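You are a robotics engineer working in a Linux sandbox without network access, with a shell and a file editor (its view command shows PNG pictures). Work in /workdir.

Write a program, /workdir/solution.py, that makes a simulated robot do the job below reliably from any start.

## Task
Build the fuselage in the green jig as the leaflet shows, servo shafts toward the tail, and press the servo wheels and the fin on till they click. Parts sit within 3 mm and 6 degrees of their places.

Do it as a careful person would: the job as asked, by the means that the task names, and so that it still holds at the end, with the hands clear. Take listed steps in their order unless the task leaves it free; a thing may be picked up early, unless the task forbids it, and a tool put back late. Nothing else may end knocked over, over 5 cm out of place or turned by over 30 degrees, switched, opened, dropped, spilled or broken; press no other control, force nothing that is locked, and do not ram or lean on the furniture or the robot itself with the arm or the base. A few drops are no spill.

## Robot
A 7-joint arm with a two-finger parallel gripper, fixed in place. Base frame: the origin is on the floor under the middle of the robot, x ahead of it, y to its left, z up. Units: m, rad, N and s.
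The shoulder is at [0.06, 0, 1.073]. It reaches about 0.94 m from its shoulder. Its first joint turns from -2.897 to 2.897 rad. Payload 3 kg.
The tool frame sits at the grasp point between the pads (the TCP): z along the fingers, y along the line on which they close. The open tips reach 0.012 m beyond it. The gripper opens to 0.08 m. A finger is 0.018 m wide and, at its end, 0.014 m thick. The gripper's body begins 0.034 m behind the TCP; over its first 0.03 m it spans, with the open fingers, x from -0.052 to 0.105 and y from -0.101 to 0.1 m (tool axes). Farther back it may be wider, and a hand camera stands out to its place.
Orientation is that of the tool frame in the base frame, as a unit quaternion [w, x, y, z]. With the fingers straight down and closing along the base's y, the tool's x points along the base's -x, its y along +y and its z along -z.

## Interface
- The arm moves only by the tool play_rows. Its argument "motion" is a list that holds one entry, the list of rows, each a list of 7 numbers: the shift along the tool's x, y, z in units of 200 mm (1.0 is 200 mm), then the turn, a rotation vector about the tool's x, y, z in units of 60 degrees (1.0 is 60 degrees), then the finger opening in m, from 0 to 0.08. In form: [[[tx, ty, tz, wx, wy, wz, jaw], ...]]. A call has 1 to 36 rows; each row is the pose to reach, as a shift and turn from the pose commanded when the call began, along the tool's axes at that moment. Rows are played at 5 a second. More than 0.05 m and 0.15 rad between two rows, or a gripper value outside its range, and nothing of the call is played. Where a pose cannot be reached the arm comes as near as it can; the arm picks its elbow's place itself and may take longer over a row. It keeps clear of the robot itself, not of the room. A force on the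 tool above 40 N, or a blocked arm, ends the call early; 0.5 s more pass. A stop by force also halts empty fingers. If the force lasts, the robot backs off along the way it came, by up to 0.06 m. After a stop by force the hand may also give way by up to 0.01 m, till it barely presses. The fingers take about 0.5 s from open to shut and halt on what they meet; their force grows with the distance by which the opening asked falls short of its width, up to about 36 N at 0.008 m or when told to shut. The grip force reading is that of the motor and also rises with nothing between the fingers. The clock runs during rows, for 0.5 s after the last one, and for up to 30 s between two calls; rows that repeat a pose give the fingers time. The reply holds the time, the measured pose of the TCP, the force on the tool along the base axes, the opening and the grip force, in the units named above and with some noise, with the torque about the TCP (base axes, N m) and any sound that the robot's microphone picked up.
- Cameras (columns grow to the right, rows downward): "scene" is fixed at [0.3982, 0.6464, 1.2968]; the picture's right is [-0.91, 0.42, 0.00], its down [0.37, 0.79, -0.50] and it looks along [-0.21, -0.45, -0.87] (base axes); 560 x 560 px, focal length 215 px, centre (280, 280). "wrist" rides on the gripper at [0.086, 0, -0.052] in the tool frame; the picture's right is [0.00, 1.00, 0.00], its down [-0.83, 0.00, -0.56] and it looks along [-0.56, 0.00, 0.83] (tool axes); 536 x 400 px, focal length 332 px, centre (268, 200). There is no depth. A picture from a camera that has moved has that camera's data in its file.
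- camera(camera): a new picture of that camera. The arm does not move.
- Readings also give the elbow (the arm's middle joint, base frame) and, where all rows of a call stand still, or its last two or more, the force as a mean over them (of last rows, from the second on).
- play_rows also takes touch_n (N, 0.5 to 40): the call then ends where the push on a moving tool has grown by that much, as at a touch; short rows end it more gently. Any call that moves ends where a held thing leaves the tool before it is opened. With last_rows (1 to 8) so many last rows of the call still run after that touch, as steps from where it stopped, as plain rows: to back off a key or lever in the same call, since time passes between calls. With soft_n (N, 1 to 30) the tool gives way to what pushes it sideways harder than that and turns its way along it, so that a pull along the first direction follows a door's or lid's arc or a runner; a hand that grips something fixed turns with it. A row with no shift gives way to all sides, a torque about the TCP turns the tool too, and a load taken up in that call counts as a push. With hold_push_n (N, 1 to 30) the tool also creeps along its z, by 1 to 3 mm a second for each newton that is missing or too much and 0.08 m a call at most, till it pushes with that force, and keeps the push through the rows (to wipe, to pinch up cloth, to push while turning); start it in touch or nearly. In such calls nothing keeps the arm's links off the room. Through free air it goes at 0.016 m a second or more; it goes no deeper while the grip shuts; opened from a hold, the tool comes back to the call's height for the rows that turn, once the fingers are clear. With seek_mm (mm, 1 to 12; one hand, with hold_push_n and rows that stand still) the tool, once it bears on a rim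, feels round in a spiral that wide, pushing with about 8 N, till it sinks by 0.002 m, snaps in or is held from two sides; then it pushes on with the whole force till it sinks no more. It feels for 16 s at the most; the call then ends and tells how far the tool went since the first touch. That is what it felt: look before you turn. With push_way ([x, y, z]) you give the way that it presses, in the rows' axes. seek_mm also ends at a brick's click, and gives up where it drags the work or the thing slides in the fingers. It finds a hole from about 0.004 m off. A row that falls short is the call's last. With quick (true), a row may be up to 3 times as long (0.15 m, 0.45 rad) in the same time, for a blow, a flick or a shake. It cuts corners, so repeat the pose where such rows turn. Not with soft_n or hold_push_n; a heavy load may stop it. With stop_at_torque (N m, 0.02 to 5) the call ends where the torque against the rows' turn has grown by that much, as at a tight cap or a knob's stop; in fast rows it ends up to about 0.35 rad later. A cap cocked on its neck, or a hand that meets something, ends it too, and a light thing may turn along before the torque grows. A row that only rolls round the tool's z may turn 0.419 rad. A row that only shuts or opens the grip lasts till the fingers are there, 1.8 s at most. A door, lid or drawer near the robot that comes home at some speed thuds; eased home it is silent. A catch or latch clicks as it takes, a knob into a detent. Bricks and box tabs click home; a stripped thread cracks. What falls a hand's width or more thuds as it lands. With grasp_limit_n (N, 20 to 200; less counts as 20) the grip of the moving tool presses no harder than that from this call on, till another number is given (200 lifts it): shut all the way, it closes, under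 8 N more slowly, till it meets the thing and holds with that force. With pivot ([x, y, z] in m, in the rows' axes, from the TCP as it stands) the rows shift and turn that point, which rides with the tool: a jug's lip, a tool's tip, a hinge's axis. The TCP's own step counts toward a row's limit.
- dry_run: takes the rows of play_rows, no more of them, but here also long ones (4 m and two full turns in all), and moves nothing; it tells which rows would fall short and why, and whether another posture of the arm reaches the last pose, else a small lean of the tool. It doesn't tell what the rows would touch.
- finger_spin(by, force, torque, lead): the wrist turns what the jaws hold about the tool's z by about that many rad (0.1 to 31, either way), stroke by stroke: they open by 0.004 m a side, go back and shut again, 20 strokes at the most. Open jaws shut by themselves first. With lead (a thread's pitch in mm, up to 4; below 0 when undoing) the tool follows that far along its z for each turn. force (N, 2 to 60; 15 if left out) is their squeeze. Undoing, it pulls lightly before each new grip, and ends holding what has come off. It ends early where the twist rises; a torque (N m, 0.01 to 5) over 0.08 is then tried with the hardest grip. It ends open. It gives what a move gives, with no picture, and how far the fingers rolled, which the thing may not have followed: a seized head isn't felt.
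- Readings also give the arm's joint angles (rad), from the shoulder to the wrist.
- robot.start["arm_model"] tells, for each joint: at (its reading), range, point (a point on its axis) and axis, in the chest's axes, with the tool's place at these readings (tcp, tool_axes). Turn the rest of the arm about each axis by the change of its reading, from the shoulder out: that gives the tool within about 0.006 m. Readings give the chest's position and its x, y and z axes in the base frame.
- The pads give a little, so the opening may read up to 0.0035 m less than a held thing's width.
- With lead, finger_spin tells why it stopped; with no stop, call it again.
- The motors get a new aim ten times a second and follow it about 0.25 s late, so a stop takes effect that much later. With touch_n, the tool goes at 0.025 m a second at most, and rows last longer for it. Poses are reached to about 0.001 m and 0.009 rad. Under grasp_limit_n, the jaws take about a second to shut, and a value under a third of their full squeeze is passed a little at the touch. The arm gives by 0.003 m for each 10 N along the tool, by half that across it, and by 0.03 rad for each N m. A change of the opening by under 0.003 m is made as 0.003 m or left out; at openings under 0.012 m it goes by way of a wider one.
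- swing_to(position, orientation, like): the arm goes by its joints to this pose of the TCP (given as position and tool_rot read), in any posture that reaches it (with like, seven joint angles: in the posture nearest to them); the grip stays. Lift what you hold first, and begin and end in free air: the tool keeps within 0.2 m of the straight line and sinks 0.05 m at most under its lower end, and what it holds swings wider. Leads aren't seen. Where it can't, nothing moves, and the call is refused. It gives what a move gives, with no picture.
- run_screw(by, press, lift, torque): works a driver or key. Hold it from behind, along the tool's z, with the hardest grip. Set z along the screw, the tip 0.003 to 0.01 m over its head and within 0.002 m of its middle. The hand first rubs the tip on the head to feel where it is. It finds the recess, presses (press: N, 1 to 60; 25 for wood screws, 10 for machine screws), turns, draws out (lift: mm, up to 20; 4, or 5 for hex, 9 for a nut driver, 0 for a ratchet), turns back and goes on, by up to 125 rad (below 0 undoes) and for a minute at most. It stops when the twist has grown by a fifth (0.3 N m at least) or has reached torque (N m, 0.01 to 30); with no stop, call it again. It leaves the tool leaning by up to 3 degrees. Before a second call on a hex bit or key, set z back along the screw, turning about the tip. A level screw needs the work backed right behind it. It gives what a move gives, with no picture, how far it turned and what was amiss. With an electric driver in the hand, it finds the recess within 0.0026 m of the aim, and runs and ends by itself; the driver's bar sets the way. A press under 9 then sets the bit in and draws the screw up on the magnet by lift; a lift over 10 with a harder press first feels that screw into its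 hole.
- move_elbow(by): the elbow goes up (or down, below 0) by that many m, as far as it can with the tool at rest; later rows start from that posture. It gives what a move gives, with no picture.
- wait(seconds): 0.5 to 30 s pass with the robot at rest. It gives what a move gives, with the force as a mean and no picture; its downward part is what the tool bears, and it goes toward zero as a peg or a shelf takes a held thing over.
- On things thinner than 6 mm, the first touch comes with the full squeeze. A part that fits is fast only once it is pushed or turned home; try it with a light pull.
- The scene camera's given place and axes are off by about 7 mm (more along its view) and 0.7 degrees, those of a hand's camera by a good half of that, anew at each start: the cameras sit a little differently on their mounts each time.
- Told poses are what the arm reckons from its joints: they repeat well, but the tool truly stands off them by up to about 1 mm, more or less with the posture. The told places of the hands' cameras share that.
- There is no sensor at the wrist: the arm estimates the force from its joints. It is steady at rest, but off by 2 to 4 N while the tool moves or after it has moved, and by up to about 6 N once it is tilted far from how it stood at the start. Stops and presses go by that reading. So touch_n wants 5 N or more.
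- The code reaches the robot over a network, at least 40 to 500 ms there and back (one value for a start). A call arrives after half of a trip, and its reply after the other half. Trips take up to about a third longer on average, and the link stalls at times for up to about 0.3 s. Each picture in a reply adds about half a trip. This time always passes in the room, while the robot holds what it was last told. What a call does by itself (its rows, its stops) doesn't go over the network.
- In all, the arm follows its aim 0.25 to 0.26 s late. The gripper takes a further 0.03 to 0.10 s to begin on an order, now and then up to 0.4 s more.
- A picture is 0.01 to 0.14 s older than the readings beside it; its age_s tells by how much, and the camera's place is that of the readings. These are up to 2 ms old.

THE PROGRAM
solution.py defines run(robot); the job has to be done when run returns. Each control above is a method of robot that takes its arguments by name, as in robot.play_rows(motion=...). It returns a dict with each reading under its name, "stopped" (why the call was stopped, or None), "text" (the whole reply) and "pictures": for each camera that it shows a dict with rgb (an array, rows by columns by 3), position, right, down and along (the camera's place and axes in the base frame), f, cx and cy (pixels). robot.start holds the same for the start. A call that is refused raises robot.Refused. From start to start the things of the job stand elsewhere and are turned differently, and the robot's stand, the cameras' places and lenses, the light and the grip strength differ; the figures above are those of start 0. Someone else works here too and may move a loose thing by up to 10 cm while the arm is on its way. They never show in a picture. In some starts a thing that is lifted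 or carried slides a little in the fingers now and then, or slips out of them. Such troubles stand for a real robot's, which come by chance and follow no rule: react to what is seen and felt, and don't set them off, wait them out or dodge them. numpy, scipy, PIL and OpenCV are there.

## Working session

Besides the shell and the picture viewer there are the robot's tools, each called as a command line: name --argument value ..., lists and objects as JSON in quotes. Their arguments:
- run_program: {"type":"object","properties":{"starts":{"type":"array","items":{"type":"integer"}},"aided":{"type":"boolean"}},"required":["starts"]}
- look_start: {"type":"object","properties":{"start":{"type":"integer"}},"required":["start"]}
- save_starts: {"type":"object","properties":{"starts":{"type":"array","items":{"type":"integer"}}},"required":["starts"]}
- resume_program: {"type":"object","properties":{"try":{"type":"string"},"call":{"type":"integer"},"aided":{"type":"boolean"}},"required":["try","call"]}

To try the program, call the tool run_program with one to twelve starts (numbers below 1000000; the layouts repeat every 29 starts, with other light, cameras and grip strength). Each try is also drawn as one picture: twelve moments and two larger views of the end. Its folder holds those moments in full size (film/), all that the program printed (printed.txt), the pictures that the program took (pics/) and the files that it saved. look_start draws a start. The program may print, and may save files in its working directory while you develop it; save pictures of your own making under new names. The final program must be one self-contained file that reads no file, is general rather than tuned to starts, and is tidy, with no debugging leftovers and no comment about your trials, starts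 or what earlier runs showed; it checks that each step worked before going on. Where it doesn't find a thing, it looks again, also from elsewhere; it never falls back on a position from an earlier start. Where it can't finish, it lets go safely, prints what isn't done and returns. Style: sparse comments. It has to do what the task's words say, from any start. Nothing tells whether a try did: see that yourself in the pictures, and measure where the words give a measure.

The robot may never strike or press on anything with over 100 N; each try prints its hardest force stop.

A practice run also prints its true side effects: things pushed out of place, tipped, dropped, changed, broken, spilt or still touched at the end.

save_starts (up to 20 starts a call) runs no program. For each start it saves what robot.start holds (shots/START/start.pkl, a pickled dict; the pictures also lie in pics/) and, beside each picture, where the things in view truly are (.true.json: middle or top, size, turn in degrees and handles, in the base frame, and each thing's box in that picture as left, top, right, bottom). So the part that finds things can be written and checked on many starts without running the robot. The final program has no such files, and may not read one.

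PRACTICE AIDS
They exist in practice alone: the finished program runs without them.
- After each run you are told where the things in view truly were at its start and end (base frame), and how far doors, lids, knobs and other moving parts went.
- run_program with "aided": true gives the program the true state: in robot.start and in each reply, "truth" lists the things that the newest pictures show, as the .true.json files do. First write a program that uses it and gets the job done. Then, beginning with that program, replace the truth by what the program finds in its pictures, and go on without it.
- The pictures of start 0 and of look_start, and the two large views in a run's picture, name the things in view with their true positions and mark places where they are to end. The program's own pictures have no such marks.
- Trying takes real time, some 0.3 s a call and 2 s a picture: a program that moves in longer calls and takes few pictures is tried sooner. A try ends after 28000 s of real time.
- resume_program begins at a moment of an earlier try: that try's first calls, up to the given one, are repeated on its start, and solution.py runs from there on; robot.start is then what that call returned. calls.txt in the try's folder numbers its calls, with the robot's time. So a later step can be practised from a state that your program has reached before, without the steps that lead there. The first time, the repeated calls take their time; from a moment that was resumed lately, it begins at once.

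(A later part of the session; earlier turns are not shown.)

View /workdir/tmp/a.png

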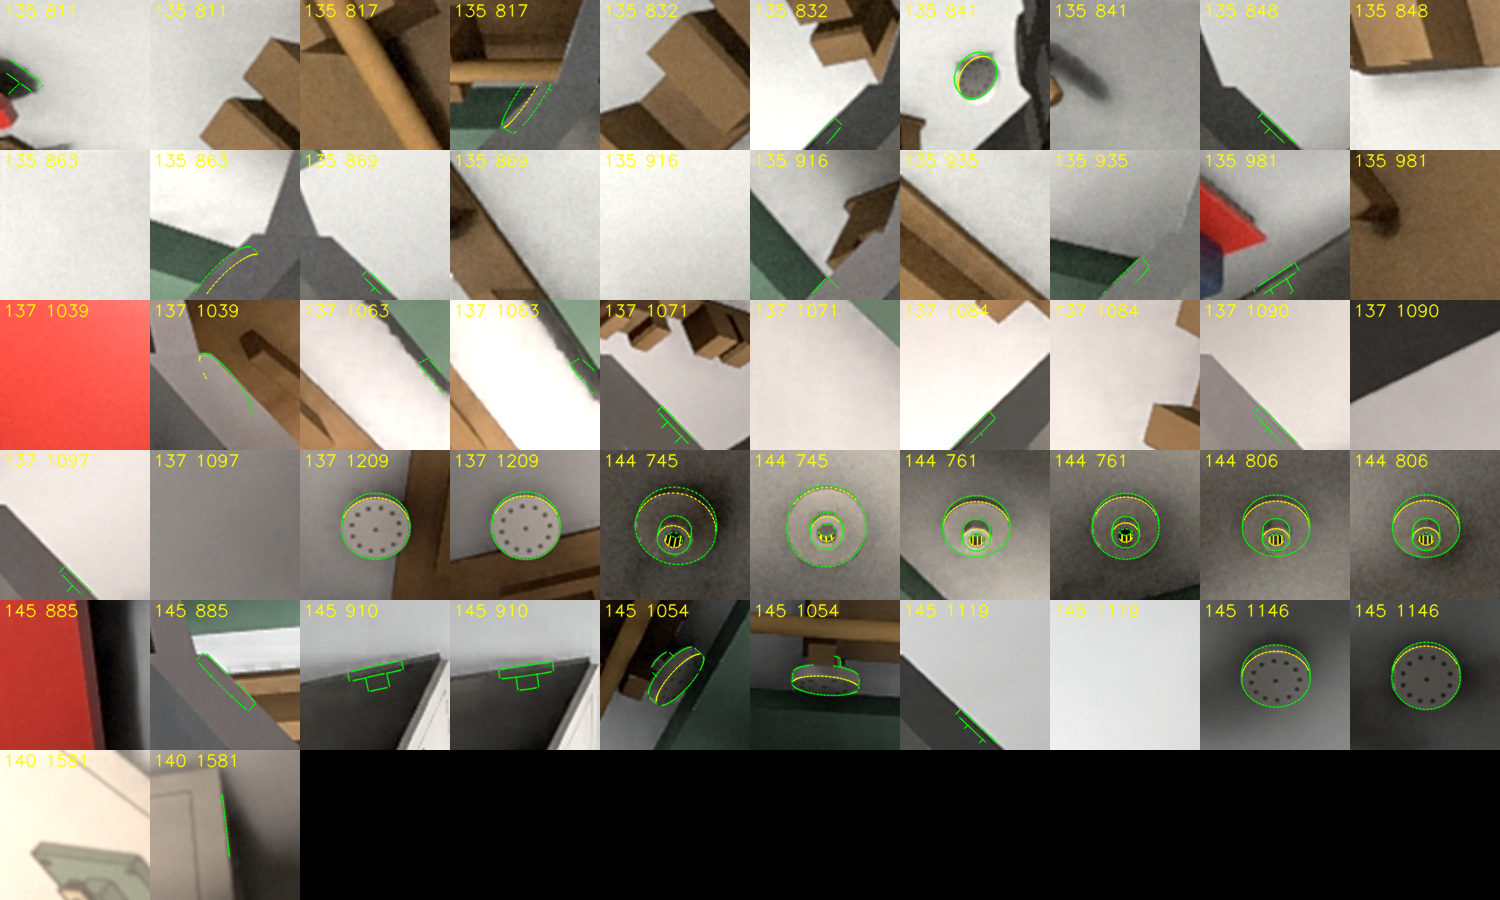

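```bash
cd /workdir; rm -f STOP DROP; ls; wc -l src/*.py; cat src/c_search.py
```

```text
__pycache__
ba.py
build.py
dev.py
ed.py
fin.py
final_032.py
hist.py
lay
lg.sh
lib0.py
meas.py
mont.py
pfit.py
pics
runs
shots
show.py
sim.py
sm.py
solution.py
src
src_015
src_020
src_028
src_029
src_031
src_032
src_033
start0
tmp
top.py
tr.py
   246 src/a_geometry.py
   121 src/b_models.py
   154 src/c_edges.py
   364 src/c_search.py
   100 src/d_jig.py
   230 src/e_arm.py
   209 src/f_parts.py
   342 src/g_bench.py
   374 src/h_plan.py
   551 src/i_build.py
    88 src/z_dev.py
  2779 total


# ---------------------------------------------------------------- looking for parts

# log of red over green, of blue over green, and of brightness, all against the table's
PAINTS = {'table': (0, 0, 0), 'paper': (0.02, -0.05, 0), 'green': (-0.24, -0.16, -0.55), 'floor': (0.14, -0.27, 0),
          'rack': (0.29, -0.4, -0.9), 'wood': (0.18, -0.3, -0.5), 'ply': (0.37, -0.53, -0.7),
          'dowel': (0.3, -0.5, -0.4), 'black': (0, 0.01, -1.35), 'grey': (-0.02, 0.02, -0.7),
          'white': (0.04, -0.03, -0.2), 'red': (1.2, -0.13, -0.85), 'navy': (-0.2, 0.3, -1.4),
          'blue': (-0.19, 0.53, -1.1), 'yellow': (0.23, -1.3, -0.8), 'burnt': (0.38, -0.33, -1.3)}
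LABELS = {paint: k for k, paint in enumerate([*PAINTS, 'beyond', 'hand'])}
RANDOM = np.random.default_rng(0)


class Clues:
    """A view at half size, compared with the bodies that are known to be in it."""

    def __init__(self, view, bodies):
        self.view = view
        small = cv2.resize(view.smooth, None, fx=0.5, fy=0.5, interpolation=cv2.INTER_AREA)
        self.labels = np.full(small.shape[:2], LABELS['beyond'], np.uint8)
        self.outlines = np.zeros_like(self.labels)
        self.add([(TABLE, np.eye(4)), (FIXTURES, np.eye(4)), *bodies])
        logs = np.log(small + 6)
        light = logs.mean(2)
        known = self.labels < len(PAINTS)
        expected = np.array([*PAINTS.values(), (0, 0, 0), (0, 0, 0)], np.float32)[self.labels]
        tones = np.dstack([logs[..., 0] - logs[..., 1], logs[..., 2] - logs[..., 1], light])
        plain = np.isin(self.labels, [LABELS[p] for p in ('table', 'green', 'floor')]) & (small.max(2) < 250)
        self.tones = tones - np.median((tones - expected)[plain if plain.sum() > 300 else ...].reshape(-1, 3), 0)
        self.noise = 0.9 / np.exp(light)
        shade = np.where(known, self.tones[..., 2] - expected[..., 2], -0.2)
        window = int(view.f * 22 / max(view.camera[2, 3], 100)) * 2 + 1
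        self.tones[..., 2] -= (cv2.medianBlur(np.clip(shade * 50 + 170, 0, 255).astype(np.uint8), window) - 170.0) / 50
        dx, dy = (cv2.Sobel(np.log(view.smooth + 20), -1, *way) / 8 for way in ((1, 0), (0, 1)))
        slant = np.dstack([(dy * dy - dx * dx).sum(2), -2 * (dx * dy).sum(2)])
        slant /= (np.linalg.norm(slant, axis=2) + 0.07 ** 2)[..., None]
        self.slant = cv2.resize(slant, None, fx=0.5, fy=0.5, interpolation=cv2.INTER_AREA)

    def add(self, bodies):
        view = self.view
        prisms = [(apply(T, p.corners)[:, 2].max(), p, T) for shape, T in bodies for p in shape.prisms]
        fingers = [(1e3, p, view.camera @ T) for shape, T in view.hand for p in shape.prisms]
        for _, prism, T in sorted(prisms, key=lambda entry: entry[0]) + fingers:
            faces = self.faces(prism, T)
            cv2.fillPoly(self.outlines, faces[:len(prism.rings)], 0, shift=2)
            for face in faces[len(prism.rings):]:
                cv2.fillPoly(self.labels, [face], LABELS[prism.side_paint], shift=2)
            cv2.fillPoly(self.labels, faces[:len(prism.rings)], LABELS[prism.paint], shift=2)
            cv2.polylines(self.outlines, faces, True, 1, 2, shift=2)
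        self.maps = {}

    def faces(self, prism, T):
        """The rings of the near end, then the near sides, in quarters of the small picture's pixels."""
        to_camera = inv(self.view.camera) @ T
        eye = inv(to_camera)[:3, 3] @ prism.axes
        near = prism.hi if eye[2] > prism.lo else prism.lo
        ends = [[prism.lift(corner, w) for corner in (prism.a, prism.b)] for w in (prism.lo, prism.hi)]
        sides = np.stack([*ends[0], *ends[1][::-1]], 1)[((eye[:2] - prism.a) * prism.normal).sum(1) > 0]
        polygons = [apply(to_camera, face) for face in [*(prism.lift(ring, near) for ring in prism.rings), *sides]]
        return [((c[:, :2] / c[:, 2:] * self.view.f + self.view.centre - 0.5) * 2).astype(np.int32)
                for c in map(in_front, polygons)]

    def density(self, paint):
        tone = np.array(PAINTS[paint], np.float32)
        depth = np.linalg.norm(tone[:2])
        u, v = tone[:2] / depth if depth else (1, 0)
        a, b, light = (self.tones - tone).transpose(2, 0, 1)
        gloss = 0.3 if paint in ('red', 'navy', 'blue', 'yellow') else 0.13
        base = 0.012 if paint == 'table' else 0.02
        spreads = (base + gloss * depth + self.noise, base + gloss * depth / 4 + self.noise,
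                   0.16 if paint == 'table' else 0.25 if paint in ('rack', 'green', 'floor', 'paper') else 0.4)
        misfit = sum((x / s) ** 2 for x, s in zip((a * u + b * v, b * u - a * v, light), spreads))
        return (1 + misfit / 6) ** -4.5 / (15 * spreads[0] * spreads[1] * spreads[2])

    def evidence(self, paint):
        """From -1 to 1: how much better the paint explains each pixel than what is known to be there."""
        if 'known' not in self.maps:
            known = np.zeros(self.labels.shape, np.float32)
            for name, label in LABELS.items():
                there = cv2.dilate((self.labels == label).astype(np.uint8), np.ones((3, 3), np.uint8))
                if name in PAINTS and there.any():
                    known = np.maximum(known, self.density(name) * there)
            self.maps['known'] = known
        if paint not in self.maps:
            own, known = self.density(paint), self.maps['known']
            trust = np.ones(len(LABELS), np.float32)
            trust[[LABELS['paper'], LABELS['beyond'], LABELS['hand']]] = 0.5, 0.3, 0
            trust[[LABELS['table'], LABELS['paper']]] *= 0.35 if paint == 'white' else 1
            self.maps[paint] = (own - known - 0.1) / (own + known + 0.2) * trust[self.labels]
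        return self.maps[paint]

    def layers(self, paints, blur):
        """The paints' evidence and the unexplained edges, blurred by some mm, with an empty border."""
        fresh = np.where(self.labels == LABELS['hand'], 0, 1 - 0.6 * self.outlines)[..., None].astype(np.float32)
        stack = np.dstack([*(self.evidence(p) for p in paints), self.slant * fresh])
        sigma = max(0.5, blur * self.view.f / 2 / max(self.view.camera[2, 3], 100))
        stack = cv2.GaussianBlur(stack, (0, 0), sigma)
        stack[..., -2:] *= 0.7 + 1.2 * sigma
        return np.pad(stack, ((1, 1), (1, 1), (0, 0)))


def in_front(polygon, near=20):
    """A polygon in a camera's axes, cut off where it comes too near."""
    ahead = polygon[:, 2] > near
    if ahead.all():
        return polygon
    kept = []
    for a, b in zip(polygon, np.roll(polygon, -1, 0)):
        kept += [a] if a[2] > near else []
        kept += [a + (b - a) * (near - a[2]) / (b[2] - a[2])] if (a[2] > near) != (b[2] > near) else []
    return np.array(kept or [(-1e3, 0, near)])


class Scorer:
    """Rates many poses of a shape at once by a few of its surface and edge points."""

    def __init__(self, shape, clues, blur, count):
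        paints = sorted(set(shape.skin_paint))
        skin = RANDOM.choice(len(shape.skin), count)
        share = shape.share * np.where(shape.bend < 0.87, 1, 0.15)
        edge = RANDOM.choice(len(shape.points), count, p=share / share.sum())
        self.points = np.c_[np.vstack([shape.skin[skin], shape.points[edge]]), np.ones(2 * count)].T.astype(np.float32)
        normals = np.vstack([shape.skin_normal[skin], shape.n1[edge], shape.n2[edge]])
        feet = np.vstack([shape.skin[skin], shape.points[edge], shape.points[edge]])
        self.planes = np.c_[normals, -(normals * feet).sum(1)].T.astype(np.float32)
        self.tangent = shape.tangent[edge].T.astype(np.float32)
        self.sharp = (shape.bend[edge] < 0.87) * np.float32(0.4)
        self.paint = np.searchsorted(paints, shape.skin_paint[skin])
        self.layers = [(c.view, c.layers(paints, blur)) for c in clues]
        self.middle, self.count = shape.middle, count

    def __call__(self, poses):
        total, views, n = np.zeros(len(poses)), np.zeros(len(poses)), self.count
        middles = place_all(poses, self.middle[None])[:, 0]
        for view, layers in self.layers:
            shown = np.flatnonzero(view.inside(view.project(middles), -40))
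            to_camera = (inv(view.camera) @ poses[shown])[:, :3].astype(np.float32)
            x, y, z = (to_camera @ self.points).transpose(1, 0, 2)
            z = np.maximum(z, 20)
            x, y = x / z, y / z
            rows, columns, depth = layers.shape
            cell = (np.clip(y * (view.f / 2) + (view.centre[1] + 2.5) / 2, 0, rows - 1).astype(np.int32) * columns
                    + np.clip(x * (view.f / 2) + (view.centre[0] + 2.5) / 2, 0, columns - 1).astype(np.int32)) * depth
            eye = -np.einsum('nij,ni->nj', to_camera[..., :3], to_camera[..., 3])
            facing = (eye @ self.planes[:3] + self.planes[3]) / np.linalg.norm(eye - self.middle, axis=1)[:, None]
            flat = layers.ravel()
            colour = flat[cell[:, :n] + self.paint]
            tx, ty, tz = (to_camera[..., :3] @ self.tangent).transpose(1, 0, 2)
            tx, ty = tx - x[:, n:] * tz, ty - y[:, n:] * tz
            slant = ((tx * tx - ty * ty) * flat[cell[:, n:] + depth - 2]
                     + 2 * tx * ty * flat[cell[:, n:] + depth - 1]) / (np.hypot(tx, ty) + 1e-6)
            one, other = facing[:, n:2 * n] > 0, facing[:, 2 * n:] > 0
            total[shown] += (4 * (colour * np.maximum(facing[:, :n], 0)).mean(1)
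                             + 2.5 * (slant * ((one != other) + (one & other) * self.sharp)).mean(1))
            views[shown] += (colour != 0).mean(1)
        return total / (views + 0.7)


def proposals(shape, clues, count, on_table):
    """Random resting poses that put the shape over pixels of its own paint."""
    names, areas = np.unique(shape.skin_paint, return_counts=True)
    paint = names[areas.argmax()]
    odds = [np.maximum(cv2.blur(c.evidence(paint), (2, 2)) - 0.3, 0) * (c.labels < len(PAINTS)) * (not on_table)
            + 0.01 * (1 - c.outlines) * (c.labels == 0) * np.linalg.norm(c.slant, axis=2) ** 2 for c in clues]
    odds = [o.ravel() + 1e-9 for o in odds]
    source = RANDOM.choice(len(clues), count, p=unit(np.sqrt([float(o.sum()) for o in odds])) ** 2)
    faces = np.array([(0, 0, 0)] * 9 + [(1, 0, 0), (-1, 0, 0)] * 2 + [(0, 1, 0), (0, -1, 0), (2, 0, 0)]) * math.pi / 2
    lean = RANDOM.normal(size=(count, 3)) * (0.4, 0.4, 0) * RANDOM.choice([0, 0, 0.3, 1], (count, 1))
    axes = (Rotation.from_rotvec(RANDOM.uniform(0, 2 * math.pi, (count, 1)) * EZ) * Rotation.from_rotvec(lean)
            * Rotation.from_rotvec(RANDOM.choice(faces, count))).as_matrix()
    poses = np.tile(np.eye(4), (count, 1, 1))
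    poses[:, :3, :3] = axes
    rest = np.where(RANDOM.random(count) < 0.85, RANDOM.choice([0, 0, 4, 4, 8, 16], count), RANDOM.uniform(0, 80, count))
    poses[:, 2, 3] = rest * (not on_table) - (axes[:, 2] @ shape.corners.T).min(1)
    spots = np.einsum('nij,nj->ni', axes, RANDOM.choice(shape.skin[shape.skin_paint == paint], count))
    for k, (clue, chance) in enumerate(zip(clues, odds)):
        mine = source == k
        cells = np.searchsorted(np.cumsum(chance, dtype=float), RANDOM.random(mine.sum()) * chance.sum(dtype=float))
        pixels = np.c_[cells % clue.labels.shape[1], cells // clue.labels.shape[1]] * 2 + 0.5
        heights = (poses[mine, 2, 3] + spots[mine, 2])[:, None]
        poses[mine, :2, 3] = (clue.view.at_height(pixels, heights) - spots[mine])[:, :2]
    middles = place_all(poses, shape.middle[None])[:, 0, :2]
    return poses[((middles > TABLE.low[:2]) & (middles < TABLE.high[:2])).all(1)]


def climb(shape, poses, clues, level=False):
    """Improves the best of many poses by ever smaller random steps, and returns the few that lead."""
    half = (shape.high - shape.low) / 2
    arms = np.sqrt((half ** 2).sum() - half ** 2) + 4
    pace = min(6.0, 2.5 + half.max() / 20)
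    scorer = Scorer(shape, clues, 0.6 * pace, 48)
    scores = scorer(poses)
    for k, (kept, tries, size) in enumerate([(120, 10, 1), (60, 14, 1), (36, 20, 0.8), (24, 24, 0.6), (16, 30, 0.45),
                                             (12, 36, 0.3), (8, 40, 0.2), (8, 40, 0.15)]):
        if k == 3:
            scorer = Scorer(shape, clues, 1.0, 150)
        poses = poses[np.argsort(-scores)[:kept]]
        steps = RANDOM.normal(size=(len(poses), tries, 6)) * (RANDOM.random((len(poses), tries, 6)) < 0.5) * pace * size
        steps[:, 0] = 0
        steps = steps.reshape(-1, 6)
        children = np.repeat(poses, tries, 0)
        middles = place_all(children, shape.middle[None])[:, 0] + steps[:, :3] * (1, 1, 0.6 * (not level))
        if level:
            children[:, :3, :3] = Rotation.from_rotvec(steps[:, 5:] / arms[2] * EZ).as_matrix() @ children[:, :3, :3]
        else:
            children[:, :3, :3] = children[:, :3, :3] @ Rotation.from_rotvec(steps[:, 3:] / arms).as_matrix()
        children[:, :3, 3] = middles - children[:, :3, :3] @ shape.middle
        scores = scorer(children).reshape(-1, tries)
        poses, scores = children[np.arange(len(poses)) * tries + scores.argmax(1)], scores.max(1)
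    order = np.argsort(-scores)
    return poses[order], scores[order]


CUBE_TURNS = [pose(axes=R) for R in Rotation.create_group('O').as_matrix()]


def agreement(shape, T, clues, others):
    """From -1 to 1: how well the colours in the views go with the shape at this pose."""
    picks = np.arange(0, len(shape.skin), 1 + len(shape.skin) // 500)
    points, normals, paints = apply(T, shape.skin[picks]), shape.skin_normal[picks] @ T[:3, :3].T, shape.skin_paint[picks]
    total, area = 0.0, 1.0
    for clue in clues:
        facing = (unit(clue.view.camera[:3, 3] - points) * normals).sum(1)
        shown = facing > 0.25
        shown[shown] = clue.view.visible(points[shown], [(shape, T), *others])
        for paint in set(paints[shown]):
            mine = shown & (paints == paint)
            total += facing[mine] @ sample(clue.evidence(paint), clue.view.project(points[mine]) / 2 - 0.25)
            area += facing[mine].sum()
    return total / area


def best_views(clues, shape, T, count=4):
    """The views that show most of a body, and from nearest."""
    points = apply(T, shape.skin[::1 + len(shape.skin) // 40])

    def worth(clue):
        return clue.view.visible(points, []).mean() ** 2 / np.linalg.norm(clue.view.camera[:3, 3] - points.mean(0))

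    return sorted([c for c in clues if worth(c) > 0], key=worth)[-count:]


class Sighting:
    """A pose of a shape, fitted to the views and rated by its edges and colours."""

    def __init__(self, shape, guess, clues, others, prior=None, reaches=(5, 3, 2.5)):
        fit = Fit(shape, guess, [c.view for c in clues], others, prior, reaches)
        self.pose, self.prior, self.edges = fit.pose, prior, fit.score * fit.samples / (fit.samples + 5)
        self.colours = agreement(shape, fit.pose, clues, others)
        self.quality = self.edges + 0.4 * self.colours

    @property
    def found(self):
        return self.quality > 0.42 and self.edges > 0.24 and self.colours > -0.15


def tool_prior(hold, mm, degrees):
    """How well a body's pose is known, given in the axes of the frame that holds it."""
    carry = adjoint(hold)
    return carry.T @ stiffness(mm, degrees) @ carry


def levelled(shape, T):
    """The pose turned about the shape's middle so that it lies on its nearest face."""
    k = np.abs(T[2, :3]).argmax()
    up = T[:3, k] * np.sign(T[2, k])
    middle = apply(T, shape.middle)
    return pose(middle, rotation(unit(np.cross(up, EZ)) * math.acos(min(up[2], 1)))) @ shift(*-middle) @ T


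def rested(shape, T, room):
    """The pose lying flat on what is under it, or None where that is not level ground."""
    T = levelled(shape, T)
    points = apply(T, shape.cloud)
    bottom = points[:, 2].min()
    ground = room.height(points[points[:, 2] < bottom + 0.5], 2)
    level = np.median(ground)
    return shift(z=level - bottom) @ T if abs(level - bottom) < 9 and (np.abs(ground - level) < 0.3).mean() > 0.55 else None


def misplacement(shape, T, others, room):
    """Roughly in mm: how far a pose floats over all else, or is sunk into it."""
    picks = slice(0, None, 1 + len(shape.skin) // 150)
    core = apply(T, shape.skin[picks] - 1.3 * shape.skin_normal[picks])
    sunk = np.any([other.contains(apply(inv(place), core)) for other, place in others], 0).mean()
    floating, lowest = room.gap([T], shape.cloud, 3)[0], apply(T, shape.corners)[:, 2].min()
    return max(floating - 2, 0) + max(-lowest - 1.5, 0) + 30 * sunk


def lengthwise(shape, T, clues):
    """The best pose along the length of a rod, whose edges say little about that."""
    size = shape.high - shape.low
    if np.sort(size)[1] > size.max() / 10:
        return T
    poses = np.array([T @ shift(*step * (size == size.max())) for step in np.arange(-45, 46, 1.5)])
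    return poses[(Scorer(shape, clues, 0.7, 1500)(poses) - 0.0005 * np.abs(np.arange(-30, 31))).argmax()]


def settle(shape, guesses, clues, others, room):
    """The best sighting near one of the guesses. Lying flat and being upright count in its favour."""
    ranked = []
    for guess in guesses:
        near = best_views(clues, shape, guess, 5)
        guess = lengthwise(shape, guess, near)
        free = Sighting(shape, guess, near, others, stiffness(3, 8))
        ranked.append((0, free))
        flat = rested(shape, free.pose, room) if (shape.high - shape.low).max() < 90 else None
        if flat is not None:
            prior = tool_prior(pose(axes=flat[:3, :3]), (3, 3, 0.12), (0.25, 0.25, 8))
            ranked.append((0.07, Sighting(shape, flat, near, others, prior, (8, 4, 2.5))))
    for _, seen in ranked:
        seen.quality -= 0.025 * misplacement(shape, seen.pose, others, room)
    return max(ranked, key=lambda entry: entry[0] + entry[1].quality + 0.03 * entry[1].pose[2, 2])[1]


def label_upright(shape, T, views, others):
    """From -1 to 1: how clearly the bold heading of a box's label is toward its top."""
    x, y, z = shape.high
    u, v = np.meshgrid(np.arange(3 - x, x - 3, 0.4), np.linspace(3 - z, z - 3, int(5 * z)))
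    band = np.sign(v) * (np.abs(v) > z - 14)
    lead, total = 0.0, 0.004
    for view, sign in itertools.product(views, (-1, 1)):
        points = apply(T, np.dstack([u, np.full(u.shape, sign * y), v]))
        facing = sign * unit(view.camera[:3, 3] - T[:3, 3]) @ T[:3, 1]
        if facing > 0.2:
            shown = view.visible(points.reshape(-1, 3), others).reshape(u.shape)
            light = np.log(sample(view.smooth[..., 1], view.project(points)) + 10)
            ink = cv2.morphologyEx(light, cv2.MORPH_BLACKHAT, np.ones((1, 13))) * (shown & shown[::-1]) * facing
            lead, total = lead + (ink * band).mean(), total + (ink * band ** 2).mean()
    return lead / total


def dots_shown(T, views, others):
    """Above 0 where a wheel's dotted face is seen as the pose has it, below 0 where its hub is seen instead."""
    radii, angles = np.array([2.5, 3.5, 4.5, 5.5, 7.5, 8, 8.5])[:, None], np.arange(96) * math.pi / 48
    votes = []
    for view in views:
        facing = unit(view.camera[:3, 3] - T[:3, 3]) @ T[:3, 2]
        face = np.full((7, 96), 7.25 + 1.75 * np.sign(facing))
        points = apply(T, np.dstack([radii * np.cos(angles), radii * np.sin(angles), face]))
        shown = view.visible(points.reshape(-1, 3), others).reshape(face.shape)
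        if abs(facing) > 0.45 and shown.mean() > 0.4:
            light = np.log(sample(view.smooth[..., 1], view.project(points)) + 10)
            light = (light - np.median(light[shown])) * shown / shown.mean()
            dots = np.abs((light[4:] * np.exp(12j * angles)).mean(1)).max()
            votes.append(facing * (dots - 0.4 * np.abs(light[:4]).mean()))
    return np.mean(votes or [0])


def search(shape, clues, others, room, hints=(), on_table=False):
    """The best sighting of a shape anywhere in the views, or only on the bare table, where white hardly shows."""
    poses = proposals(shape, clues, 15000 if on_table else 5000, on_table)
    poses, _ = climb(shape, np.array([*poses, *hints] or [np.eye(4)]), clues)
    about = [shift(*shape.middle) @ R @ shift(*-shape.middle) for R in CUBE_TURNS]
    near = best_views(clues, shape, poses[0], 5)
    turned = np.array([poses[0] @ R for R in about])
    upright, _ = climb(shape, turned[turned[:, 2, 2] > 0.5], near)
    turned, _ = climb(shape, turned, near)
    leaders = []
    for T in [*hints, *turned[:3], upright[0], *poses[:3]]:
        if all(max(apart(T, other)) > 3 for other in leaders):
            leaders.append(T)
    return settle(shape, leaders, clues, others, room)
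```

```bash
cd /workdir; cat src/g_bench.py
```

```text
# ---------------------------------------------------------------- moving and looking

# target x and y, distance, azimuth from the robot's side, tilt
SURVEY = [(235, 0, 430, 0, 10), (0, -110, 340, -35, 25), (-40, 110, 380, 20, 15), (200, 150, 380, -20, 25),
          (230, -120, 330, 50, 8), (450, -100, 330, -55, 35), (600, -110, 330, 10, 5), (600, 120, 360, -25, 30),
          (430, 190, 380, 10, 20), (520, 0, 330, 60, 35), (150, 0, 330, 0, 45)]
REVIEW = [(70, 0, 240, -40, 35), (135, 0, 250, 0, 0), (200, 0, 230, 0, 35), (220, 0, 230, 60, 20), (440, 0, 250, -30, 35), (235, 0, 430, 0, 10)]
LEAFLET_GROUND = np.array([(x, y, min(270, (y - 170) * 1.8)) for x in range(-120, 500, 6) for y in range(170, 430, 6)])


def camera_toward(target, distance, azimuth, tilt):
    axes = turn(EZ, azimuth) @ turn(EY, tilt) @ pose(axes=np.array([-EY, -EX, -EZ]).T)
    return pose(target) @ axes @ shift(z=-distance)


def paths(start, goal, yaw, count=40):
    """Ways from one pose to another, straight and bowed, that turn about the vertical by roughly the yaw."""
    spin = math.atan2(goal[1, 1], goal[0, 1]) - math.atan2(start[1, 1], start[0, 1])
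    spin += 2 * math.pi * round((yaw - spin) / (2 * math.pi))
    tilt = rotvec(start[:3, :3].T @ rotation(-spin * EZ) @ goal[:3, :3])
    s = np.linspace(0, 1, count)[:, None]
    bows = [np.zeros(3), *(size * turn(EZ, a)[:3, 0] for size in (60, 140) for a in range(0, 360, 60))]
    for bow, (first, last) in itertools.product(bows, ((0, 1), (0, 0.55), (0.45, 1))):
        share = np.clip((s - first) / (last - first), 0, 1)
        path = np.tile(np.eye(4), (count, 1, 1))
        path[:, :3, :3] = (Rotation.from_rotvec(share * spin * EZ).as_matrix() @ start[:3, :3]
                           @ Rotation.from_rotvec(share * tilt).as_matrix())
        path[:, :3, 3] = start[:3, 3] + s * (goal - start)[:3, 3] + np.sin(math.pi * s) * bow
        yield path


class Bench:
    """What is known of the table, and the hand's moves over it, in the jig's frame."""

    def __init__(self, robot):
        self.arm = Arm(robot)
        self.parts = kit()
        pictures = robot.start['pictures']
        self.mount = inv(self.arm.pose) @ camera_pose(pictures['wrist'])
        self.jig, _ = spot_jig([View(p, camera_pose(p)) for p in pictures.values()])
        self.drift = np.eye(4)
        self.leaflet = None
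        self.failures, self.setbacks = [], 0
        self.held = self.hold = self.grasped = self.least_width = self.taken = None

    @property
    def tool(self):
        return self.drift @ inv(self.jig) @ self.arm.pose

    def told(self, T):
        """A pose as the arm has to be given it."""
        return self.jig @ inv(self.drift) @ T

    def known(self, *without):
        return [p for p in self.parts if p.pose is not None and p is not self.held and p not in without]

    def loose_bodies(self, *without):
        return [(LEAFLET, self.leaflet)] * (self.leaflet is not None) + [(p.shape, p.pose) for p in self.known(*without)]

    def bodies(self, *without):
        return [(FIXTURES, np.eye(4)), *self.loose_bodies(*without)]

    def room(self, *without, built=0):
        """The room as it is, or as it will be once so many parts are in their places."""
        due = [p for p in self.parts[:built] if not p.placed]
        clouds = [apply(T, shape.cloud) for shape, T in self.bodies(*without, *due)] + [p.cloud(p.goal) for p in due]
        return Room(clouds + [LEAFLET_GROUND] * (self.leaflet is None))

    def limbs_free(self, q):
        return off_walls(apply(inv(self.told(np.eye(4))), self.arm.kinematics.limbs(q)), LIMB_RADIUS)

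    def solve(self, tools):
        q, strain = self.arm.kinematics.solve(self.told(tools))
        return q, np.where(self.limbs_free(q), strain, np.inf)

    def effort(self, tools):
        """How hard the arm finds each pose and the air above it. Poses like ones that have failed cost more."""
        q, effort = self.solve(tools)
        tight = np.isfinite(effort) & ((q[:, 3] > 2.6) | (effort > 0.6))
        if tight.any():
            effort[tight] = np.maximum(effort[tight], self.solve(shift(z=100) @ tools[tight])[1])
        for failed in self.failures:
            offset = np.abs(tools - failed)
            effort += 1.5 * ((offset[:, :3, 3].max(1) < 15) & (offset[:, :3, :3].max((1, 2)) < 0.3))
        return effort

    def outline(self):
        """Points on the hand and on what it holds, in the tool's frame."""
        held = [self.held.cloud(self.hold)[::4]] if self.held else []
        return np.vstack([PALM.cloud[::2], finger_points(self.arm.width)[::6], *held])

    def glide(self, goal, touch=10, pace=40):
        """A straight move that ends at a touch. Tells whether it got there."""
        done = self.arm.follow([self.told(goal)], pace, touch_n=touch)
        self.mind_grip()
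        return done

    def mind_grip(self):
        if self.held and (self.arm.width < self.least_width or 'left the tool' in str(self.arm.stopped)):
            part, self.held = self.held, None
            self.arm.set_jaw(self.taken.hold.grip.width + 4)
            part.pose, part.dropped = self.tool @ self.hold, True
            part.pose[2, 3] -= max(self.room(part).gap([part.pose], part.shape.cloud, 0)[0], 0)
            raise Trouble(f'the {part.name} slipped out of the fingers')

    def rise(self, height):
        if height > 0 and not self.glide(shift(z=height) @ self.tool, 20):
            raise Trouble('the hand is caught')

    def travel(self, goal):
        """Goes to a pose through free air, by way of the table's middle if there is no nearer way."""
        if self.held and self.skim(goal) or self.cross(goal):
            return
        for T in (self.tool, goal):
            self.cross(pose((235, -20, 260), T[:3, :3]))
            if self.cross(goal):
                return
        raise Trouble('no free way for the arm')

    def skim(self, goal):
        """Carries the held part low, so that it has not far to fall. Tells whether there was such a way."""
        room, load = self.room(), self.held.cloud(self.hold)[::5]
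        points, change = self.outline(), self.solve(goal[None])[0][0] - self.arm.joints
        ways = []
        for path in paths(self.tool, goal, change[0] - change[6]):
            steps = np.linalg.norm(np.diff(place_all(path, load[::40]), axis=0), axis=2).max(1)
            spans = np.abs(np.subtract.outer(*[np.r_[0, steps.cumsum()]] * 2))
            need = np.maximum(22 - room.gap(path, load, 12), 14 - room.gap(path, PALM.cloud[::2], 15))
            need = np.maximum(need, 14 - room.gap(path, finger_points(self.arm.width)[::6], 12))
            ends = path[[0, -1], 2, 3]
            path[:, 2, 3] = (path[:, 2, 3] + need - np.maximum(spans - 8, 0)).max(1)
            path[:, 2, 3] = np.maximum(path[:, 2, 3], (ends - spans[:, [0, -1]]).max(1))
            middles = place_all(path, load.mean(0)[None])[:, 0]
            brink = np.maximum(90 - np.minimum(middles[:, :2] - TABLE.low[:2], TABLE.high[:2] - middles[:, :2]).min(1), 0)
            if off_walls(place_all(path, points), 8).all():
                ways.append((steps @ (40 + middles[1:, 2] + 2 * brink[1:]), path))
        for _, path in sorted(ways, key=lambda way: way[0])[:12]:
            q, strain = self.solve(path)
            path = self.told(np.array([*path, goal]))
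            if np.isfinite(strain).all() and np.abs(np.diff(q, axis=0)).max() < 0.5 and self.arm.reaches(path):
                path = dev_drop(self, path)  # dev
                done = self.arm.follow(path, touch_n=15)
                self.mind_grip()
                if not done:
                    raise Trouble(f'the {self.held.name} met something on its way')
                return True
        log('no low way')  # dev
        return False

    def cross(self, goal):
        """Goes up, across by the joints, and down. Tells whether there was such a way."""
        room, points, kinematics = self.room(), self.outline(), self.arm.kinematics
        lifts = np.r_[0, 12, 24, 36:400:24]

        def above(T):
            poses = np.array([shift(z=h) @ T for h in lifts])
            q, strain = self.solve(poses)
            return poses, q, np.flatnonzero(room.clear(poses, points) & np.isfinite(strain))

        def free(q0, q1):
            steps = np.linspace(q0, q1, 2 + int(np.abs(q1 - q0).max() / 0.03))
            tools = inv(self.told(np.eye(4))) @ kinematics.forward(steps[1:])[0]
            return room.clear(tools, points).all() and self.limbs_free(steps[len(steps) // 8:]).all()

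        ends, q_ends, good_ends = above(goal)
        for rises in range(4):
            _, q_starts, good_starts = above(self.tool)
            q_starts[0] = self.arm.joints
            pairs = sorted(itertools.product({0, *good_starts}, good_ends), key=lambda pair: (rises and pair[0] > 0, sum(pair)))
            up, down = next(((i, j) for i, j in pairs if free(q_starts[i], q_ends[j])), (None, None))
            if not up:
                break
            self.rise(lifts[up] + 4 * (rises + 1))
        if up == 0:
            self.swing(self.told(ends[down]), q_ends[down])
            if down and not self.glide(goal):
                raise Trouble('something is in the way')
        return up == 0

    def swing(self, goal, joints, most=1.0):
        """Swings in short stretches, since a long one strays from the straight way of the joints."""
        steps = np.linspace(self.arm.joints, joints, 2 + int(np.abs(joints - self.arm.joints).max() / most))[1:]
        for T, q in zip([*self.arm.kinematics.forward(steps)[0][:-1], goal], steps):
            try:
                self.arm.swing(T, q)
            except self.arm.robot.Refused as refusal:
                log('refused', refusal)  # dev
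                if most < 0.3:
                    raise Trouble('the arm cannot get there') from refusal
                self.swing(T, q, most / 2)
            self.mind_grip()
            if self.arm.stopped:
                raise Trouble('the swing was stopped')

    def aim_camera(self, marks, distance, azimuth, tilt, *without):
        """Brings the camera to a clear view of some points, about as asked. Returns the azimuth taken."""
        target = (marks.min(0) + marks.max(0)) / 2
        toward = apply(inv(self.jig), self.arm.kinematics.point[0]) - target
        home = math.atan2(toward[1], toward[0]) / DEG
        changes = np.array(list(itertools.product((0, 40, 100), range(-105, 106, 15), (-20, -10, 0, 10, 25))))
        cameras = np.array([camera_toward(target, *(change + (distance, home + azimuth, tilt))) for change in changes])
        tools = cameras @ inv(self.mount)
        cost = (np.abs(changes) @ (1 / 100, 1 / 70, 1 / 25) + 3 * self.room(*without).hidden(marks, cameras[:, :3, 3])
                + self.effort(tools))
        cost[~self.room().clear(shift(z=-1) @ tools, self.outline())] = np.inf
        if not np.isfinite(cost.min()):
            raise NoView('no place to look from')
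        self.travel(tools[cost.argmin()])
        return azimuth + changes[cost.argmin(), 1]

    def fingers(self):
        return [(FINGERS[sign], inv(self.mount) @ shift(y=sign * self.arm.width / 2)) for sign in (-1, 1)]

    def shoot(self):
        self.arm.rest()
        return self.arm.pose, self.arm.picture()

    def register(self, tool, picture):
        """The view, with its camera set right by the fixtures that it shows."""
        camera = inv(self.jig) @ tool @ self.mount
        view = View(picture, camera, self.fingers())
        held = [(self.held.shape, camera @ inv(self.mount) @ self.hold)] if self.held else []
        fit = Fit(FIXTURES, np.eye(4), [view], self.loose_bodies() + held, camera_prior(camera, 0.35, 0.06), (4, 2.5))
        hand = inv(self.jig) @ tool
        self.drift = inv(fit.pose) if fit.score > 0.45 and apart(hand, fit.pose @ hand)[0] < 1.2 else np.eye(4)
        view.camera = self.drift @ camera
        log('drift', difference(camera, view.camera), fit.score, fit.samples)  # dev
        return view

    def look(self):
        return self.register(*self.shoot())

    def clues(self, views, *without):
        return [Clues(view, self.loose_bodies(*without)) for view in views]

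    def tour(self, stations, turned=0):
        shots = []
        for x, y, distance, azimuth, tilt in stations:
            try:
                self.aim_camera(np.array([[x, y, 25.0]]), distance - 20, azimuth + turned, tilt)
                shots.append(self.shoot())
            except Trouble as trouble:
                log('tour', trouble)  # dev
                continue
        return shots

    def views(self, stations, turned=0):
        return [self.register(*shot) for shot in self.tour(stations, turned)]

    def find_jig(self):
        """Finds the jig and the camera's true seat, and returns views of the whole table."""
        self.arm.set_jaw(80)
        self.rise(330 - self.tool[2, 3])
        for turned in (0, 40, -40):
            shots = self.tour(SURVEY[:1], turned)
            views = [View(picture, camera_pose(picture)) for _, picture in shots]
            self.jig, _ = spot_jig([View(p, camera_pose(p)) for p in [self.arm.picture('scene')] * bool(turned)] + views)
            shots += self.tour(SURVEY[1:], turned)
            jig, mount, score = calibrate(shots, self.jig, self.mount, self.fingers())
            log('calibrated', score, difference(self.mount, mount))  # dev
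            if score > 0.4:
                self.jig, self.mount = jig, mount
                return [self.register(*shot) for shot in shots]
        raise Trouble('the jig was not found')

    def take_stock(self, views):
        """Finds the leaflet and every part that is not in its place yet."""
        self.leaflet = spot_leaflet(views)
        clues = self.clues(views, *[p for p in self.parts if not p.placed])
        wanted = sorted([p for p in self.parts if not p.placed], key=lambda p: SEARCH_ORDER.index(p.name))
        last_seen = [p.stands[0] if p.pose is None and p.stands else p.pose for p in wanted]
        for part in wanted:
            part.pose = None
        for part, hint in zip(wanted, last_seen):
            if self.find(part, clues, hint).found:
                for clue in clues:
                    clue.add([(part.shape, part.pose)])

    def find(self, part, clues, hint=None, sure=0.7):
        """Looks for a part where it is expected, then all over the views. Returns the best sighting."""
        others, room, best = self.bodies(part), self.room(part), None
        if hint is not None:
            best = settle(part.shape, [hint], clues, others, room)
        if best is None or best.quality < sure:
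            best = search(part.shape, clues, others, room, [] if best is None else [best.pose])
        if part.name == 'servo wheel':
            if best.quality < 0.7:
                best = max(best, search(part.shape, clues, others, room, on_table=True), key=lambda seen: seen.quality)
            near = best_views(clues, part.shape, best.pose, 2)
            if dots_shown(best.pose, [clue.view for clue in near], others) < -0.025:
                log('flipped')  # dev
                best = settle(part.shape, [best.pose @ shift(z=14.5) @ turn(EX, 180)], clues, others, room)
        log('find', part.name, best.pose, best.edges, best.colours, best.quality, len(clues))  # dev
        if best.found:
            part.pose = part.tidy(best.pose)
            if part.labelled and label_upright(part.shape, part.pose, [c.view for c in clues], others) < -0.12 * part.pose[2, 2]:
                part.pose = part.tidy(part.pose @ turn(EY, 180))
            part.prior = adjoint(inv(best.pose) @ part.pose).T @ best.prior @ adjoint(inv(best.pose) @ part.pose)
        return best

    def near_views(self, part, guess, variant):
        views, azimuth = [], (-35, -75, 45, 5, 85)[variant % 5]
        for tilt in (35, 22):
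            try:
                azimuth = self.aim_camera(part.marks(guess), 160 + 0.35 * part.size, azimuth, tilt, part)
            except NoView:
                break
            azimuth += 70 if azimuth < 0 else -70
            views.append(self.look())
        return views

    def inspect(self, part):
        """Measures a part from two near views, which it returns. Looks ever farther afield if it is gone."""
        guess, clues, misses, part.dropped = part.pose, [], 0, False
        x, y = (235, 0) if guess is None else apply(guess, part.shape.middle)[:2]
        for effort in range(9):
            views = [] if guess is None else self.near_views(part, guess, effort + self.setbacks)
            if views:
                clues += self.clues(views, part)
                seen = self.find(part, clues[-len(views):], guess, 0.7 if part.size > 70 else np.inf)
                note('inspect', self, views, part, seen.pose)  # dev
                moved = np.linalg.norm(apply(seen.pose, part.shape.middle) - apply(guess, part.shape.middle))
                if seen.found and moved < 25:
                    return views
                if seen.found:
                    guess = seen.pose
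                    continue
            misses += 1
            if misses % 3 == 0 or not clues:
                views = self.views(SURVEY, 10 * misses * (-1) ** misses)
                self.take_stock(views)
                clues, guess = self.clues([c.view for c in clues] + views, part), part.pose
                note('stock', self, views, part, guess)  # dev
            elif misses == 1:
                views = self.views([(x, y, 300, azimuth, 20) for azimuth in (-70, 0, 70)])
                clues += self.clues(views, part)
            if misses % 3 or guess is None:
                guess = self.find(part, clues).pose
                note('wide', self, views * (misses == 1), part, guess)  # dev
        raise Trouble(f'the {part.name} was not found')
```

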